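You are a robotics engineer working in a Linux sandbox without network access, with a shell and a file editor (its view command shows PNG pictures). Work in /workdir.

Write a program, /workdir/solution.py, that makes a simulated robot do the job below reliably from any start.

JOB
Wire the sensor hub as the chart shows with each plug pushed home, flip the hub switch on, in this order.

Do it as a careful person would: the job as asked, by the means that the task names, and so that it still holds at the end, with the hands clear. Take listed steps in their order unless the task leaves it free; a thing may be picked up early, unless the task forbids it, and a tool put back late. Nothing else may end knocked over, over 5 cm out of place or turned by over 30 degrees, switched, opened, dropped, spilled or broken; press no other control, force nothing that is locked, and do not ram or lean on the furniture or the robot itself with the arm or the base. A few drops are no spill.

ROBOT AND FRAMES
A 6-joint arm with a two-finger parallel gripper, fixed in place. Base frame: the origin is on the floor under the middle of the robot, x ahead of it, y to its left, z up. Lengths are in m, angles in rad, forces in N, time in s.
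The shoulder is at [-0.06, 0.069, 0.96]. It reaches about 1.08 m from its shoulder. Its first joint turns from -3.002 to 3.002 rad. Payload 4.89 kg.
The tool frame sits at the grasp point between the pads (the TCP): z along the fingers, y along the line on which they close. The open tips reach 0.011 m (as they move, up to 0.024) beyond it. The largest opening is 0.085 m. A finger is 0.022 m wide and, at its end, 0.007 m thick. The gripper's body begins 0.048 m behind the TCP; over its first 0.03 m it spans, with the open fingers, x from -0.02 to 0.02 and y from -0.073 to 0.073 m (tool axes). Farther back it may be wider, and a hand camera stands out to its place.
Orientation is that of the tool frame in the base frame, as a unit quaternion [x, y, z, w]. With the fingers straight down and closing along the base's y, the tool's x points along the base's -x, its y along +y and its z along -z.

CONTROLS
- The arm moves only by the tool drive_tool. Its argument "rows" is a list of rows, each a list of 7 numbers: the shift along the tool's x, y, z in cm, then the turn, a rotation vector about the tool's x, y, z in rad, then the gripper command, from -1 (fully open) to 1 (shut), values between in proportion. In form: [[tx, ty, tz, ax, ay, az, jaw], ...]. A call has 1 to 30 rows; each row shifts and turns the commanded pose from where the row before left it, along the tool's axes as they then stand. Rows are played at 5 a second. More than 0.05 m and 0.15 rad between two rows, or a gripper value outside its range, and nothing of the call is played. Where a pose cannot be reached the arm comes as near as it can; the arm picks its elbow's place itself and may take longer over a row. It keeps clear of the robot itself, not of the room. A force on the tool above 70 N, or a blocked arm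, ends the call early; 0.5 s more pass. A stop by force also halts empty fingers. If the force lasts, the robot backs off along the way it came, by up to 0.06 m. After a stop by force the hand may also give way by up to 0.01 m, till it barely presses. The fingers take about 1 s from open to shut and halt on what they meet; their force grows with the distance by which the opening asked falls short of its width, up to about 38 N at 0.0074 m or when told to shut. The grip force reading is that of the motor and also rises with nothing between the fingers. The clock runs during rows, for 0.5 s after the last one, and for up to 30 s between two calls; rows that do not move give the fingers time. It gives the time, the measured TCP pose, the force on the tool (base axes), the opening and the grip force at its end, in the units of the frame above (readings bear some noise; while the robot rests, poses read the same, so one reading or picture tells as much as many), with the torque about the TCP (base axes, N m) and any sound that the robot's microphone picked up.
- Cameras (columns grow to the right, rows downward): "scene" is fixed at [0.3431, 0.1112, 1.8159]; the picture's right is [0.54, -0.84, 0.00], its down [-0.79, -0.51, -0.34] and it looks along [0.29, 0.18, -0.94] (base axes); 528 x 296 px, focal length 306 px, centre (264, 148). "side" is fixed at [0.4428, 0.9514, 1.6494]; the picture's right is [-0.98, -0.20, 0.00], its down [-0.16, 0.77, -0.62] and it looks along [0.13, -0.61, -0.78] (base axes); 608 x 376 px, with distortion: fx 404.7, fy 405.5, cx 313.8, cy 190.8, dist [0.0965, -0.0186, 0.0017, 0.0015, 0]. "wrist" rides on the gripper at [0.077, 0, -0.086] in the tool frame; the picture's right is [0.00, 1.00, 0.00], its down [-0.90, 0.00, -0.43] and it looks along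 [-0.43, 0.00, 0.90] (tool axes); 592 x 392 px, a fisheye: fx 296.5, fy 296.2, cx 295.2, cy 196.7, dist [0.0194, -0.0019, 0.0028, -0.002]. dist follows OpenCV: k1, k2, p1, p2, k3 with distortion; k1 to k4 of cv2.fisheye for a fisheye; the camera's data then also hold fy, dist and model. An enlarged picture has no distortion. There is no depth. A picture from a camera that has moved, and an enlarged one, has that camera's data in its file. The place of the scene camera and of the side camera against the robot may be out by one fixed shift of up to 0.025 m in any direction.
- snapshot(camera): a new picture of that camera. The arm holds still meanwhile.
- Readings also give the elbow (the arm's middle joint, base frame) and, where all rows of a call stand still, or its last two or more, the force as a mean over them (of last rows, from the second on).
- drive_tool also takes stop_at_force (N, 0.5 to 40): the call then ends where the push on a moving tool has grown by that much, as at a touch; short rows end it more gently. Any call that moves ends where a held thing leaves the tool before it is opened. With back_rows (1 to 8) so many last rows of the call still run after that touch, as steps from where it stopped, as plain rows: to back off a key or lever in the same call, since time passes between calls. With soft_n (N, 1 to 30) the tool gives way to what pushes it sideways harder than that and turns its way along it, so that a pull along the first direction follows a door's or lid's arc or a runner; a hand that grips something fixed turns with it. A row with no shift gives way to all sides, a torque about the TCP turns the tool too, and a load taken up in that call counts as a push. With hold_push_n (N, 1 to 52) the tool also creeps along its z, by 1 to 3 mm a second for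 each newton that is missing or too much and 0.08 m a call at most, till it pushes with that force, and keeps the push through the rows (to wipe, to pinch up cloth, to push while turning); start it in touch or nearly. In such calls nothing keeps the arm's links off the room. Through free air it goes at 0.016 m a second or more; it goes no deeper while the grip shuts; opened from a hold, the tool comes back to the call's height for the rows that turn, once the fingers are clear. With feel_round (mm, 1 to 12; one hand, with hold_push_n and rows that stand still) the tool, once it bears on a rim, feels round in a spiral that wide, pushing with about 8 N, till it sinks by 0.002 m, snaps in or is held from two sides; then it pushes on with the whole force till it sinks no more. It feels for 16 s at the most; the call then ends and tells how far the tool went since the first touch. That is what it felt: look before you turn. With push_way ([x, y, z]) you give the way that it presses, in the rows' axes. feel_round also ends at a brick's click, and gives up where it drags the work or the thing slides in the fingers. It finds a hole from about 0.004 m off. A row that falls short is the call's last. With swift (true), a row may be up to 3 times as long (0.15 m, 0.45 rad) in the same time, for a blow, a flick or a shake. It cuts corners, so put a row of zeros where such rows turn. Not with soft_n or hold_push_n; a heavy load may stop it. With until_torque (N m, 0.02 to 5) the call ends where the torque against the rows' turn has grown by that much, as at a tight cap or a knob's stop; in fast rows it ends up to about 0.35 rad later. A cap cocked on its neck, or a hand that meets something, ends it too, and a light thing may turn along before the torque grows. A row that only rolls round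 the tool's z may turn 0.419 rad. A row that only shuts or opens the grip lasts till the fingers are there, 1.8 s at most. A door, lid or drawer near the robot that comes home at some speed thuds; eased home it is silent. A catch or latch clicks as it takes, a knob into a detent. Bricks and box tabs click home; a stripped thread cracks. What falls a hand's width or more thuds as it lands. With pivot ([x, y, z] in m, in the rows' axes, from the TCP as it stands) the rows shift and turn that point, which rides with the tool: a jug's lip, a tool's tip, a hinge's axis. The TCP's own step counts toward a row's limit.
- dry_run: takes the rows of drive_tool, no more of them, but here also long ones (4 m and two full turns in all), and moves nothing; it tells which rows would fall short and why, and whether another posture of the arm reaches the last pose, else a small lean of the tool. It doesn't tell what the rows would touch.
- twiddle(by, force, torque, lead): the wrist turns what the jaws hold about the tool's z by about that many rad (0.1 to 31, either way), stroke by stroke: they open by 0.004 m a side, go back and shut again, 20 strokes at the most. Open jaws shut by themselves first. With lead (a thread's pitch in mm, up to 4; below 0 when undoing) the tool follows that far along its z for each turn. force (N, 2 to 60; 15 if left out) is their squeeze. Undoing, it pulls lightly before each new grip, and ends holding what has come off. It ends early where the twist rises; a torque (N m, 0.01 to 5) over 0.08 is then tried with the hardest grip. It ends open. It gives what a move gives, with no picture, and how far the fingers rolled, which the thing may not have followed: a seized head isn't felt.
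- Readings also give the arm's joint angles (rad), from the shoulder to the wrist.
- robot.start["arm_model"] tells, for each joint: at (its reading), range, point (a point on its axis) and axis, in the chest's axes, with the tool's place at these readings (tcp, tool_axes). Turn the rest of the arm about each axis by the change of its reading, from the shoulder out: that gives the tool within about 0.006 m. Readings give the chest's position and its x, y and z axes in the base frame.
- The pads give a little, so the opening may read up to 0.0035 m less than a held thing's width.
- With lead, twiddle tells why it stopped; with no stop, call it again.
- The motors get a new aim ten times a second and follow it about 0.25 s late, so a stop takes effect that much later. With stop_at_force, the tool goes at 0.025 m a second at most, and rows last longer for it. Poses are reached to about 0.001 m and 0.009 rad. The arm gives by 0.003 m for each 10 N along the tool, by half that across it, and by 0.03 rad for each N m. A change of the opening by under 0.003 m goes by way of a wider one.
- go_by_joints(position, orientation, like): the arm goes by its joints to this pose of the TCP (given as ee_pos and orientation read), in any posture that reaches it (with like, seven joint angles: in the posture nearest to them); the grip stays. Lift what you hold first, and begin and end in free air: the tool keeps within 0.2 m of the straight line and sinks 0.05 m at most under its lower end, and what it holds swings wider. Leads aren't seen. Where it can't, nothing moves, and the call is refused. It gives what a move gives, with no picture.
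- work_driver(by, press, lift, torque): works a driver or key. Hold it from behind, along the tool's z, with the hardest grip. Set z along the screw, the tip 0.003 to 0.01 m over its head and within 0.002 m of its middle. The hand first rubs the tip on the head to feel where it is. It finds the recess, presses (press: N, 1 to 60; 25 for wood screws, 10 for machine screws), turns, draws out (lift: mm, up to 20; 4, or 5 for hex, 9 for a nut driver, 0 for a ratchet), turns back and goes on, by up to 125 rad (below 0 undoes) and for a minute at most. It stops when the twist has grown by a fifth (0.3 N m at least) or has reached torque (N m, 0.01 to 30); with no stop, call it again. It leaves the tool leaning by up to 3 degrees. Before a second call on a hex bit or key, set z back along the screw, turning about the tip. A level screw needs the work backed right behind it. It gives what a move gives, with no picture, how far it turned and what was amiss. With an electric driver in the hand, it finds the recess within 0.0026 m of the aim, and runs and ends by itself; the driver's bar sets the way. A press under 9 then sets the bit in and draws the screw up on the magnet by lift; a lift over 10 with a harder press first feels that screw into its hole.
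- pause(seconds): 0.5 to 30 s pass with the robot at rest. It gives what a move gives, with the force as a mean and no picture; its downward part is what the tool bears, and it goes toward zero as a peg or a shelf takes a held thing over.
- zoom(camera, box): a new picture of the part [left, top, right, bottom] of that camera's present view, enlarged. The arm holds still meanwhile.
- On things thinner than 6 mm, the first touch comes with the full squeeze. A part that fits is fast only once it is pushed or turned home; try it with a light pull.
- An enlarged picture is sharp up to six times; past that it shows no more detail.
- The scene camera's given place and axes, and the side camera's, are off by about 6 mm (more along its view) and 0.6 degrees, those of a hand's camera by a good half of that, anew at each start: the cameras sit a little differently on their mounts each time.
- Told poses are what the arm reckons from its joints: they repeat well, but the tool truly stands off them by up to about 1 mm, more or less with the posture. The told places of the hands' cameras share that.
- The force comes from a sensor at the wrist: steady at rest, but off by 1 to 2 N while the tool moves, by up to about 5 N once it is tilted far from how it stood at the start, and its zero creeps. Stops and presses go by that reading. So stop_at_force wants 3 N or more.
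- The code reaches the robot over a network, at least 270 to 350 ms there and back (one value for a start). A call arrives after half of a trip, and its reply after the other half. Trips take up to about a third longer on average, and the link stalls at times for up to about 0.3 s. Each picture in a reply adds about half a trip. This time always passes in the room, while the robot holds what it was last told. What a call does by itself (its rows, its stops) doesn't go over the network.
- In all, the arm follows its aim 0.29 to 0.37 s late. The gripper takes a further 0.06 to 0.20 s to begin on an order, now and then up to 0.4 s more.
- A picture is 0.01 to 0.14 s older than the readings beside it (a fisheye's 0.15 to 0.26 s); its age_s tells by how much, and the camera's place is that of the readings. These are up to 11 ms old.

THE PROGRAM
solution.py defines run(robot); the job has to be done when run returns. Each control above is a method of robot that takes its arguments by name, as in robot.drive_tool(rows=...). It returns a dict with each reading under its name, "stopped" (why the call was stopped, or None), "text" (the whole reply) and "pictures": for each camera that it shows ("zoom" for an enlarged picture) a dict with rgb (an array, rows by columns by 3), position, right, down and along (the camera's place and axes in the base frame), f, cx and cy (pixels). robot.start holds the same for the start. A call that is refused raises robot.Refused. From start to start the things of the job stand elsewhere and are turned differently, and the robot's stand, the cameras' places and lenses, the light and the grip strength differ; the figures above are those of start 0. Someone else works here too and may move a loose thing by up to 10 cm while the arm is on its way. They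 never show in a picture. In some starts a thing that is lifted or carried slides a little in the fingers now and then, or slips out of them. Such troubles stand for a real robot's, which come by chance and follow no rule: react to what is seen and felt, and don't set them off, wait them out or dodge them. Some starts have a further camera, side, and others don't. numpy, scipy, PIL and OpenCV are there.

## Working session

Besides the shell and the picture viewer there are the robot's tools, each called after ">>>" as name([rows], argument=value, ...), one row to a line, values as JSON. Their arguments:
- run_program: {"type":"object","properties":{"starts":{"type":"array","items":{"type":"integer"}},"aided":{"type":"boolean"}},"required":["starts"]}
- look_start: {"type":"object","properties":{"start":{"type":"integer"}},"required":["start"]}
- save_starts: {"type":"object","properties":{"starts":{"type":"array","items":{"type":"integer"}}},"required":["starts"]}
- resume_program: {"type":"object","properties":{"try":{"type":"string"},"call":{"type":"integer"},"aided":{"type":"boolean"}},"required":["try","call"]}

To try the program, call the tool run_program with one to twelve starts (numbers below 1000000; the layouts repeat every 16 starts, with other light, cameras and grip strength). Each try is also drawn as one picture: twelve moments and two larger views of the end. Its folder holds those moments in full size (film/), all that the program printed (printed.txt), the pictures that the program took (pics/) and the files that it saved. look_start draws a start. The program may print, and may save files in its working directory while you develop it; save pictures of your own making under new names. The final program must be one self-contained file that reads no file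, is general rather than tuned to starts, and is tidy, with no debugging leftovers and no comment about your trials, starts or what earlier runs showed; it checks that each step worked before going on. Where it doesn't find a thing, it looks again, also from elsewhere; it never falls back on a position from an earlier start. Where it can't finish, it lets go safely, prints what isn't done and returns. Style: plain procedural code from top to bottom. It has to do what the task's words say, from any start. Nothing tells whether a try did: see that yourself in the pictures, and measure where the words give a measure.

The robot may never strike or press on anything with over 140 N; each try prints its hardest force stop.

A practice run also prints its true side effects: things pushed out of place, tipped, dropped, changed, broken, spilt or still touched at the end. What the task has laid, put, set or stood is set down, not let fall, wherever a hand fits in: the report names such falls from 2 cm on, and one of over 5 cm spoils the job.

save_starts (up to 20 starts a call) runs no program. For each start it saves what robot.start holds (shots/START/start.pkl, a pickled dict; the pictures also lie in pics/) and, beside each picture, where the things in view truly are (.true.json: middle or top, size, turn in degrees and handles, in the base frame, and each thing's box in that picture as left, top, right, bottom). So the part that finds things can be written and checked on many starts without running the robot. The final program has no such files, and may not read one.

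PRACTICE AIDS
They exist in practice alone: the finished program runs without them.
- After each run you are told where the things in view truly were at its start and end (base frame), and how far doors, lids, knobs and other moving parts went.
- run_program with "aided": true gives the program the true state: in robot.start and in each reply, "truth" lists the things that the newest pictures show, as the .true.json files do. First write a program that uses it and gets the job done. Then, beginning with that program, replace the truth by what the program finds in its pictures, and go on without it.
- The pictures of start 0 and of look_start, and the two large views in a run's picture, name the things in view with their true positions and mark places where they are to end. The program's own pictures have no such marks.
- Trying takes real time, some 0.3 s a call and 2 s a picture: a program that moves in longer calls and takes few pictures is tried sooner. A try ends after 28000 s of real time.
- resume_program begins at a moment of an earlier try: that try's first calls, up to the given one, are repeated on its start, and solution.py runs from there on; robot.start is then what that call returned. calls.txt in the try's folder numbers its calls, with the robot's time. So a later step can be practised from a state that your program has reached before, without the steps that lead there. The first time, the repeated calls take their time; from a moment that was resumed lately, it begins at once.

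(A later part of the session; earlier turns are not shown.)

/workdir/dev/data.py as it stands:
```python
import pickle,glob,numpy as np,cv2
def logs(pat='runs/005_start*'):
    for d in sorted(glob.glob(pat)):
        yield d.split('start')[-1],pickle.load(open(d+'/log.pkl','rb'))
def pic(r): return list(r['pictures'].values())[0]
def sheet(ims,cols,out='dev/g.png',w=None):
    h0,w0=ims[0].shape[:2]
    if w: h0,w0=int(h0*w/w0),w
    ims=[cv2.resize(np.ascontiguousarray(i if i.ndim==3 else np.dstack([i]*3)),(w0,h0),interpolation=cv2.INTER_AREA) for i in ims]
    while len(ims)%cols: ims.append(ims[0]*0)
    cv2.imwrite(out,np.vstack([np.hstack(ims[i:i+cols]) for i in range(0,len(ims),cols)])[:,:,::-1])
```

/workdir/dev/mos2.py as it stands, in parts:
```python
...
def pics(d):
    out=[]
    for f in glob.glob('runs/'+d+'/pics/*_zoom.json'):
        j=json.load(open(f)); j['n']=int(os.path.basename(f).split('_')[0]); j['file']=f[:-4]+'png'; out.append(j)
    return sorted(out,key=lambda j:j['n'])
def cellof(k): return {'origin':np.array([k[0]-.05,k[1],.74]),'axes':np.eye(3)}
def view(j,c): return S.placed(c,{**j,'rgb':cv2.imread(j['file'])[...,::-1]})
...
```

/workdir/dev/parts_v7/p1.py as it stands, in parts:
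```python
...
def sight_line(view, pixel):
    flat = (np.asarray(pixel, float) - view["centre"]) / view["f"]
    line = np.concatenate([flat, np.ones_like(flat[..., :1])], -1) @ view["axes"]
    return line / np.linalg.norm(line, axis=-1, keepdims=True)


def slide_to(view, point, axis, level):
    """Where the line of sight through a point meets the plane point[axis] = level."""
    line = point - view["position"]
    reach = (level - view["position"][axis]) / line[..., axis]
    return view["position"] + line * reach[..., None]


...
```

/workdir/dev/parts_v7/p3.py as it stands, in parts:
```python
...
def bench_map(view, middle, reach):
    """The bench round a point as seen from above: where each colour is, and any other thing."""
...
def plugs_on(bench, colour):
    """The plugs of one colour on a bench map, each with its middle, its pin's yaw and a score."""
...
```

View /workdir/dev/g.png

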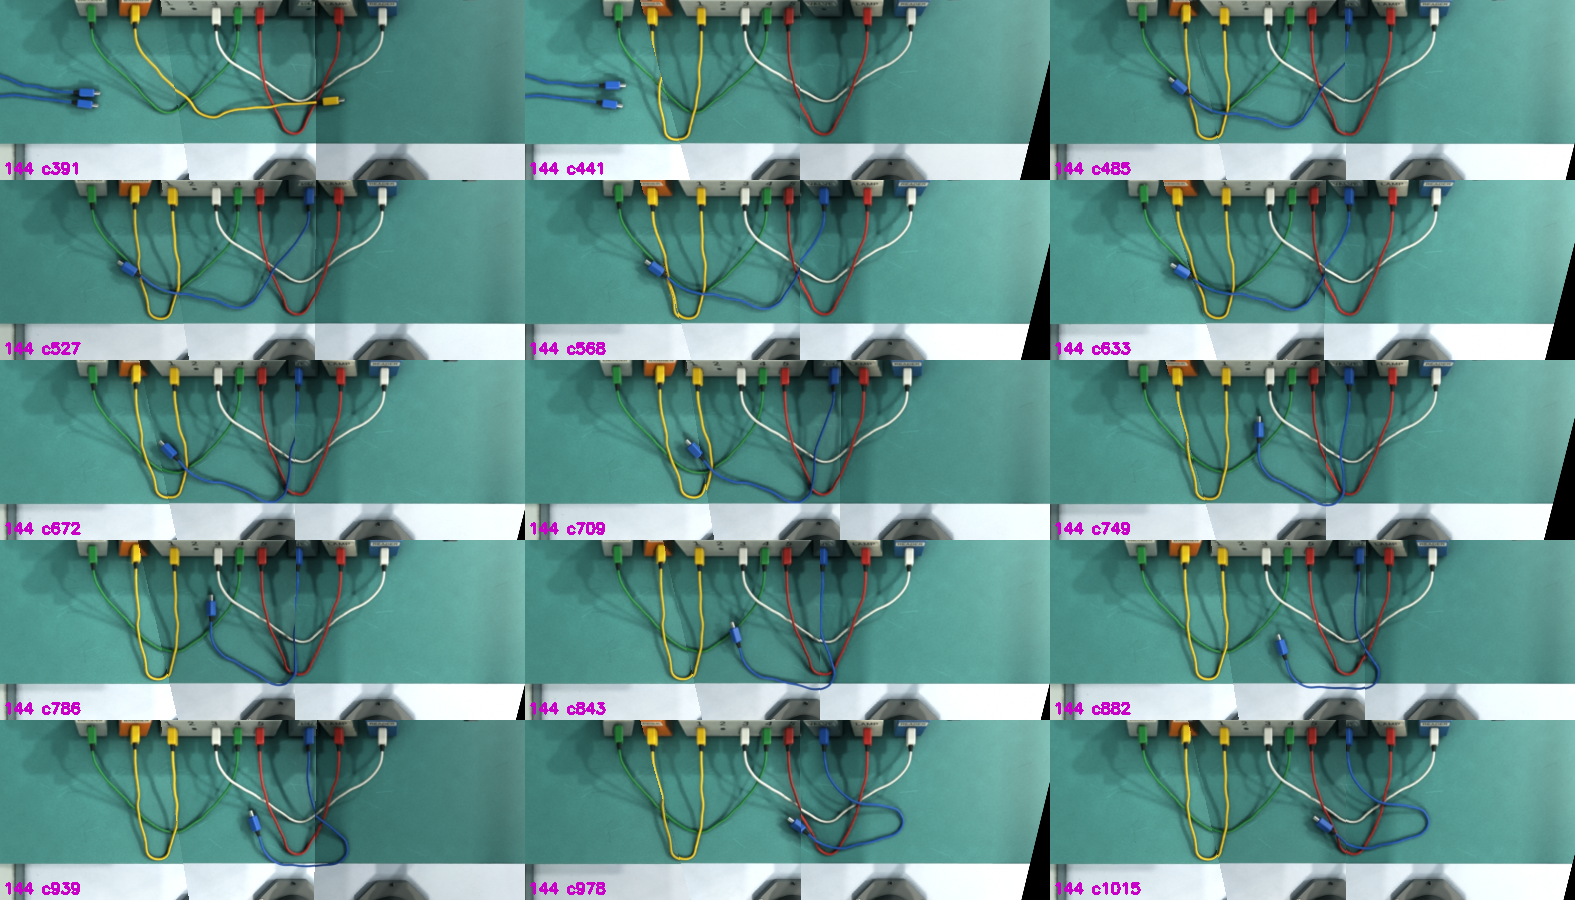

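```bash
cd /workdir; cat > dev/t26.py <<'E'
import sys; sys.path.insert(0,'dev')
from mos2 import *
d,k,lo,hi,col=sys.argv[1:6]; c=cellof([float(x) for x in k.split(',')]); P=[j for j in pics(d) if int(lo)<=j['n']<=int(hi)]
S.PLUG_SCORE=0.2
for j in P:
    v=view(j,c); t=S.slide_to(v,v['position']+S.sight_line(v,[v['rgb'].shape[1]/2,v['rgb'].shape[0]*.4]),2,0)
    b=S.bench_map(v,[-0.16,t[1]],0.25)
    print(j['n'],'f%.0f'%j['f'],np.round(v['position'],2),[(np.round(p['middle'][:2]*1000).astype(int).tolist(),p['yaw'],round(p['score'],2)) for p in S.plugs_on(b,col)] if b else None)
E
python3 dev/t26.py 024_start144 0.84,0.285 462 570 blue; sed -n '452,500p' runs/024_start144/calls.txt | awk '{printf "%s:%s%s ", $1,$2,substr($4,1,1)}'
```

```text
463 f318 [-0.15 -0.28  0.38] [([-5, -92], -4, 0.48)]
465 f318 [-0.14  0.02  0.38] [([-142, 248], 48, 0.78), ([-4, -116], 0, 0.55)]
467 f318 [-0.19  0.28  0.38] [([-142, 246], 48, 0.8)]
469 f588 [-0.15  0.24  0.29] [([-142, 245], 48, 0.84)]
471 f588 [-0.21  0.11  0.26] [([-140, 249], 48, 0.91)]
481 f318 [-0.2   0.3   0.38] [([-143, 242], 48, 0.83)]
483 f318 [-0.15  0.06  0.38] [([-142, 243], 48, 0.77), ([-4, -119], 0, 0.57)]
485 f318 [-0.15 -0.24  0.38] [([-5, -96], -4, 0.48)]
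488 f588 [-0.15  0.24  0.29] [([-143, 243], 52, 0.88)]
490 f588 [-0.22  0.11  0.26] [([-140, 246], 48, 0.87)]
500 f318 [-0.21  0.32  0.38] [([-143, 242], 52, 0.88)]
502 f318 [-0.15  0.1   0.38] [([-142, 242], 52, 0.78), ([-4, -124], 0, 0.57)]
504 f318 [-0.15 -0.2   0.38] [([-5, -99], -4, 0.48)]
506 f588 [-0.15  0.24  0.29] [([-142, 242], 52, 0.9)]
508 f588 [-0.22  0.11  0.26] [([-140, 246], 52, 0.87)]
523 f318 [-0.19  0.28  0.38] [([-147, 242], 56, 0.84)]
525 f318 [-0.15  0.02  0.38] [([-146, 245], 56, 0.79), ([-5, -116], 0, 0.53)]
527 f318 [-0.15 -0.28  0.38] [([-5, -94], -8, 0.46), ([-159, -32], -24, 0.29)]
529 f588 [-0.16  0.24  0.29] [([-147, 242], 56, 0.9)]
531 f588 [-0.22  0.11  0.26] [([-145, 247], 56, 0.86)]
546 f318 [-0.2   0.3   0.38] [([-146, 239], 56, 0.82)]
548 f318 [-0.15  0.06  0.38] [([-147, 241], 56, 0.77), ([-4, -120], 0, 0.56)]
550 f318 [-0.15 -0.24  0.38] [([-5, -93], 0, 0.47)]
552 f588 [-0.16  0.23  0.29] [([-146, 239], 52, 0.84)]
554 f588 [-0.22  0.1   0.26] [([-145, 243], 56, 0.86)]
564 f318 [-0.21  0.32  0.38] [([-147, 238], 52, 0.82)]
566 f318 [-0.14  0.1   0.38] [([-147, 239], 52, 0.78), ([-5, -123], 0, 0.56)]
568 f318 [-0.15 -0.2   0.38] [([-5, -99], -4, 0.47)]
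570 f588 [-0.16  0.23  0.29] [([-147, 239], 52, 0.85)]
452:1157.2d 453:1157.5z 454:1161.7d 455:1164.8d 456:1166.6d 457:1168.0d 458:1170.7d 459:1172.0d 460:1174.5d 461:1176.1d 462:1177.4d 463:1180.0d 464:1181.4d 465:1185.7d 466:1189.0d 467:1189.4z 468:1192.7d 469:1193.0z 470:1196.7d 471:1197.0z 472:1201.9d 473:1202.2z 474:1204.9d 475:1205.2z 476:1209.5d 477:1212.8d 478:1214.6d 479:1216.0d 480:1218.7d 481:1220.1d 482:1222.6d 483:1224.1d 484:1225.5d 485:1228.0d 486:1229.4d 487:1233.8d 488:1237.3d 489:1237.7z 490:1241.0d 491:1241.3z 492:1245.0d 493:1245.4z 494:1250.0d 495:1250.3z 496:1253.0d 497:1253.4z 498:1257.3d 499:1260.5d 500:1262.1d 
```

```bash
cd /workdir && python3 dev/lint.py; cmp solution.py dev/S.py && echo same; wc -l solution.py; ls runs | tail -20
```

```text
unused top []
1412 lines
same
1412 solution.py
022_start133
022_start134
022_start135
022_start137
022_start138
022_start139
022_start141
022_start143
024_start139
024_start144
024_start145
024_start146
024_start147
024_start148
024_start149
024_start150
024_start151
024_start152
024_start153
024_start154
```

```bash
cd /workdir && cat dev/parts/p0.py dev/parts/p1.py
```

```text
"""Wire the sensor hub as its chart shows, then turn the hub's switch on.

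All places are in the bench frame: x points into the sockets and is zero on their faces, y runs
to the left along the row of sockets, z is the height over the bench top. Until the sockets are
measured, that frame is a rough guess.
"""
import cv2
import numpy as np
from scipy import ndimage
from scipy.optimize import least_squares, linear_sum_assignment, minimize
from scipy.spatial.transform import Rotation

# The equipment (m, degrees).
ROUGH_BENCH_HEIGHT = 0.74
SOCKET_HEIGHT, SOCKET_RADIUS, SOCKET_COUNT = 0.040, 0.0045, 10
BOX_HEIGHT, TOPPER_HEIGHT = 0.072, 0.13
KNOB_SETBACK, KNOB_HEIGHT, KNOB_THICKNESS, KNOB_ON = 0.050, 0.094, 0.009, -45
BODY_HALF_LENGTH, BODY_HALF_WIDTH, PLUG_HALF_LENGTH = 0.015, 0.0075, 0.027
LEAST_WIDTH, FLAT_WIDTH, CORNER_WIDTH = 0.0128, 0.0172, 0.0198
PIN_LENGTH, CABLE_RADIUS, LEAD_LENGTH = 0.012, 0.002, 0.47
COLOURS = ("red", "yellow", "green", "blue", "white")

# The arm and the hand (m, degrees).
WRIST_SETBACK, WRIST_OFFSET, WRIST_REACH, WRIST_RANGE = 0.242, 0.13, 0.90, 168
CAMERA_IN_TOOL = np.array([0.077, 0.0, -0.086])
FINGER_SLOPE = 0.15
FULL_OPENING, GRASP_OPENING, NARROW_OPENING, SHUT = 0.085, 0.024, 0.013, 0.0
TIP_REACH, PAD_HALF_WIDTH, FINGER_THICKNESS = 0.0235, 0.011, 0.007

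# The way of working (m, degrees, N).
CARRY_HEIGHT, TRAVEL_HEIGHT, SWING_HEIGHT, CLEAR_HEIGHT = 0.08, 0.14, 0.17, 0.30
LANE, OPEN_BENCH, PARKING_REACH = -0.075, -0.14, 0.42
LEAN = 15
GRIP_DEPTH, SPREAD = 0.019, 0.024
PUSH_FORCE, SNAG_FORCE, HOOK_FORCE = 18, 7, 4
STATIONS = np.array([-0.56, -0.27, 0.03, 0.33, 0.56])
MOST_ATTEMPTS = 60

# Parts of the hand camera's picture to enlarge (pixels).
WIDE_BOX = (100, 20, 492, 260)
ROW_BOX = (125, 50, 467, 245)
CHART_BOX = (115, 30, 477, 250)
SURVEY_BOX = (100, 0, 492, 260)
CLOSE_BOX = (176, 0, 416, 236)
HAND_BOX = (206, 180, 386, 360)
SOCKET_BOX = (216, 37, 376, 197)

MAP_STEP = 0.001
PLUG_SCORE, OUTLINE_SCORE = 0.45, 0.32

X, Y, Z = np.eye(3)
TOOL_DOWN = np.diag([-1.0, 1.0, -1.0])


class Trouble(Exception):
    """A step of the job can't be done."""


# ---------------------------------------------------------------- geometry and pictures

def turn(axis, degrees):
    return Rotation.from_rotvec(np.radians(degrees) * np.asarray(axis, float)).as_matrix()


def hand_axes(yaw=0.0, tilt=0.0):
    """Tool axes with the fingers down, the camera looking towards yaw, raised by tilt."""
    return turn(Z, yaw) @ turn(Y, -tilt) @ TOOL_DOWN


def between(axes, yaw, other_axes, other_yaw, part):
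    """Tool axes part of the way from one attitude to another, going round as the yaws count."""
    lean, other_lean = turn(Z, -yaw) @ axes, turn(Z, -other_yaw) @ other_axes
    change = Rotation.from_matrix(lean.T @ other_lean).as_rotvec()
    return turn(Z, yaw + part * (other_yaw - yaw)) @ lean @ Rotation.from_rotvec(part * change).as_matrix()


def heading(degrees):
    return np.array([np.cos(np.radians(degrees)), np.sin(np.radians(degrees)), 0.0])


def wrapped(degrees, middle=0.0):
    return (degrees - middle + 180.0) % 360.0 - 180.0 + middle


def placed(cell, picture, mount=np.zeros(6)):
    """A picture with its camera's place in the bench frame, corrected by the mount's error."""
    u, _, vt = np.linalg.svd(np.array([picture["right"], picture["down"], picture["along"]]))
    axes = u @ vt @ cell["axes"]
    position = (np.array(picture["position"]) - cell["origin"]) @ cell["axes"]
    return {"raw": picture, "rgb": np.ascontiguousarray(picture["rgb"]), "f": picture["f"],
            "centre": np.array([picture["cx"], picture["cy"]]),
            "position": position + mount[:3] @ axes,
            "axes": Rotation.from_rotvec(mount[3:]).as_matrix().T @ axes}


def project(view, points):
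    local = (np.asarray(points) - view["position"]) @ view["axes"].T
    return view["centre"] + view["f"] * local[..., :2] / np.maximum(local[..., 2:], 1e-6)


def sight_line(view, pixel):
    flat = (np.asarray(pixel, float) - view["centre"]) / view["f"]
    line = np.concatenate([flat, np.ones_like(flat[..., :1])], -1) @ view["axes"]
    return line / np.linalg.norm(line, axis=-1, keepdims=True)


def slide_to(view, point, axis, level):
    """Where the line of sight through a point meets the plane point[axis] = level."""
    line = point - view["position"]
    reach = (level - view["position"][axis]) / line[..., axis]
    return view["position"] + line * reach[..., None]


def sheet_points(corner, across, down, width, height, step):
    """The points of a flat sheet, as rows by columns by 3."""
    u, v = np.meshgrid(np.arange(0, width, step), np.arange(0, height, step))
    return np.asarray(corner, float) + u[..., None] * across + v[..., None] * down


def sample(view, points, image=None):
    """The picture (or an image of the same view) at these points; zero outside of it."""
    pixels = np.clip(project(view, points), -9999, 9999).astype(np.float32)
    image = view["rgb"] if image is None else image
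    return cv2.remap(image, pixels[..., 0], pixels[..., 1], cv2.INTER_LINEAR)


def disc(radius):
    size = 2 * int(round(radius)) + 1
    return cv2.getStructuringElement(cv2.MORPH_ELLIPSE, (size, size))


def opened(mask, radius):
    return cv2.morphologyEx(mask.astype(np.uint8), cv2.MORPH_OPEN, disc(radius)) > 0


def closed(mask, radius):
    return cv2.morphologyEx(mask.astype(np.uint8), cv2.MORPH_CLOSE, disc(radius)) > 0


def blobs(mask, least):
    """The connected parts of a mask with at least that many pixels, largest first."""
    labels, _ = ndimage.label(mask)
    sizes = np.bincount(labels.ravel())[1:]
    return [labels == k + 1 for k in np.argsort(-sizes) if sizes[k] >= least]


def chroma(rgb):
    """Logarithms of red over green and of blue over green: they hardly change in a shadow."""
    logs = np.log(rgb.astype(np.float32) + 6)
    return logs[..., 0] - logs[..., 1], logs[..., 2] - logs[..., 1]


def is_bench(rgb):
    red, blue = chroma(rgb)
    return (red < -0.25) & (np.abs(blue) < 0.2) & (rgb[..., 1] > 25)


def hues(rgb):
    """Masks of the four strong colours."""
    red, blue = chroma(rgb)
    lit = rgb.max(-1) > 25
    return {"red": lit & (red > 0.45) & (blue > -0.5),
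            "yellow": lit & (red > -0.2) & (red < 0.45) & (blue < -0.33),
            "green": lit & (red <= -0.2) & (blue < -0.24),
            "blue": lit & (red < 0) & (blue > 0.32)}


# ---------------------------------------------------------------- the arm

def tool_pose(cell):
    reading = cell["reading"]
    position = (np.array(reading["ee_pos"]) - cell["origin"]) @ cell["axes"]
    return position, cell["axes"].T @ Rotation.from_quat(reading["orientation"]).as_matrix()


def tool_yaw(cell):
    """The hand's yaw, counted on through full turns as the wrist's joint counts them."""
    side = tool_pose(cell)[1][:, 1]
    joints = cell["reading"]["joint angles"]
    rough = np.degrees(joints[0] - joints[-1] - np.arctan2(cell["axes"][1, 0], cell["axes"][0, 0]))
    return wrapped(np.degrees(np.arctan2(-side[0], side[1])), rough)


def jaw_command(opening):
    return float(np.clip(1 - 2 * opening / FULL_OPENING, -1, 1))


def drive(cell, rows, **options):
    """Plays rows (shifts in m) at the present opening. Tells whether they all ran."""
    jaw = jaw_command(cell["opening"])
    rows = [[*map(float, 100 * np.array(row[:3])), *map(float, row[3:]), jaw] for row in rows]
    for first in range(0, len(rows), 30):
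        cell["reading"] = cell["robot"].drive_tool(rows=rows[first:first + 30], **options)
        cell["heard"] += [line for line in cell["reading"]["text"].splitlines() if "heard" in line]
        if cell["reading"]["stopped"]:
            return False
    return True


def rest(cell, rows=2):
    drive(cell, [np.zeros(6)] * rows)


def set_opening(cell, opening):
    cell["opening"] = opening
    rest(cell, 1)


def rows_through(cell, poses, step):
    rows = []
    position, axes = tool_pose(cell)
    for goal, goal_axes in poses:
        shift, twist = np.asarray(goal) - position, Rotation.from_matrix(axes.T @ goal_axes).as_rotvec()
        count = int(max(np.linalg.norm(shift) / step, np.linalg.norm(twist) / 0.13)) + 1
        for _ in range(count):
            rows.append([*(shift @ axes / count), *(twist / count)])
            axes = axes @ Rotation.from_rotvec(twist / count).as_matrix()
        position = np.asarray(goal)
    return rows


def move(cell, *poses, step=0.04, **options):
    """Goes straight from pose to pose and settles. Tells whether nothing stopped it."""
    done = drive(cell, rows_through(cell, poses, step) + [np.zeros(6)] * 2, **options)
    if not done:
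        rest(cell)
    return done


def shift_by(cell, shift, rows=1, **options):
    """Shifts the commanded pose, whatever the tool presses on."""
    return drive(cell, [[*(np.asarray(shift) @ tool_pose(cell)[1] / rows), 0, 0, 0]] * rows, **options)


def look(cell, box):
    return placed(cell, cell["robot"].zoom(camera="wrist", box=list(box))["pictures"]["zoom"],
                  cell["mount"])


def in_reach(cell, position, axes):
    wrist = position - WRIST_SETBACK * axes[:, 2]
    return np.linalg.norm(wrist - shoulder(cell)) < WRIST_REACH


def within_reach(cell, position, axes):
    """The nearest place at the same height that the tool reaches with these axes."""
    way = (position - WRIST_SETBACK * axes[:, 2] - shoulder(cell))
    most = np.sqrt((WRIST_REACH - 0.002) ** 2 - way[2] ** 2)
    return position - way * [1, 1, 0] * max(1 - most / np.linalg.norm(way[:2]), 0)


def shoulder(cell):
    start = cell["robot"].start
    point = np.array(start["chest position"]) + np.array(start["arm_model"]["point"][0]) @ start["chest axes"]
    return (point - cell["origin"]) @ cell["axes"]


def yaw_limits(cell, position, axes):
    """The least and the greatest yaw that the wrist's joint allows at this place."""
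    x, y, _ = position - WRIST_SETBACK * axes[:, 2] - shoulder(cell)
    middle = np.degrees(np.arctan2(y, x) - np.arcsin(min(WRIST_OFFSET / np.hypot(x, y), 1)))
    return middle - WRIST_RANGE, middle + WRIST_RANGE


def look_from(cell, place, yaw, tilt, box):
    """Opens the hand wide, takes its camera to a place and gets an enlarged picture."""
    axes = hand_axes(yaw, tilt)
    travel(cell, within_reach(cell, place - axes @ CAMERA_IN_TOOL, axes), yaw, axes, FULL_OPENING)
    return look(cell, box)


def look_at(cell, target, offset, box):
    """Looks down at a target from that far off, or from as near to there as the arm reaches."""
    place = np.asarray(target, float) + offset
    for _ in range(30):
        x, y, z = target - place
        axes = turn(X, np.degrees(np.arctan2(y, -z))) @ hand_axes(0, np.degrees(np.arctan2(x, np.hypot(y, z))) - 10)
        if in_reach(cell, place - axes @ CAMERA_IN_TOOL, axes):
            break
        inward = (shoulder(cell) - place) * [1, 1, 0]
        place += 0.01 * inward / np.linalg.norm(inward)
    travel(cell, place - axes @ CAMERA_IN_TOOL, 0, axes, FULL_OPENING)
    return look(cell, box)


def rise(cell):
    """Lifts the hand clear of the equipment. If a cable hangs on a finger, it gives that slack and goes up higher."""
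    height = TRAVEL_HEIGHT
    for _ in range(8):
        position, axes = tool_pose(cell)
        clear = within_reach(cell, np.append(position[:2], height), axes)
        if position[2] > height - 0.005 or move(cell, (clear, axes), step=0.005, stop_at_force=HOOK_FORCE):
            return
        x, y, _ = np.array(cell["reading"]["contact_force"]) @ cell["axes"]
        slack = 0.03 * heading(np.degrees(np.arctan2(y, x))) - 0.01 * Z
        slack[0] = min(slack[0], max(LANE - position[0], 0))
        shift_by(cell, slack, 6, stop_at_force=SNAG_FORCE)
        rest(cell)
        height = CLEAR_HEIGHT


def travel(cell, goal, yaw, axes, opening):
    """Rises, crosses over while it turns and sets the fingers, and comes down to the goal."""
    rise(cell)
    cell["opening"] = opening
    above = within_reach(cell, np.append(goal[:2], max(goal[2], TRAVEL_HEIGHT)), axes)
    for _ in range(3):
        here, here_axes = tool_pose(cell)
        start_yaw = tool_yaw(cell)
        poses = [(here + part * (above - here), between(here_axes, start_yaw, axes, yaw, part))
                 for part in ((1 / 3, 2 / 3, 1) if abs(yaw - start_yaw) > 120 else (1,))]
        move(cell, *poses, (goal, axes))
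        if np.linalg.norm(tool_pose(cell)[0] - goal) < 0.01:
            return
```

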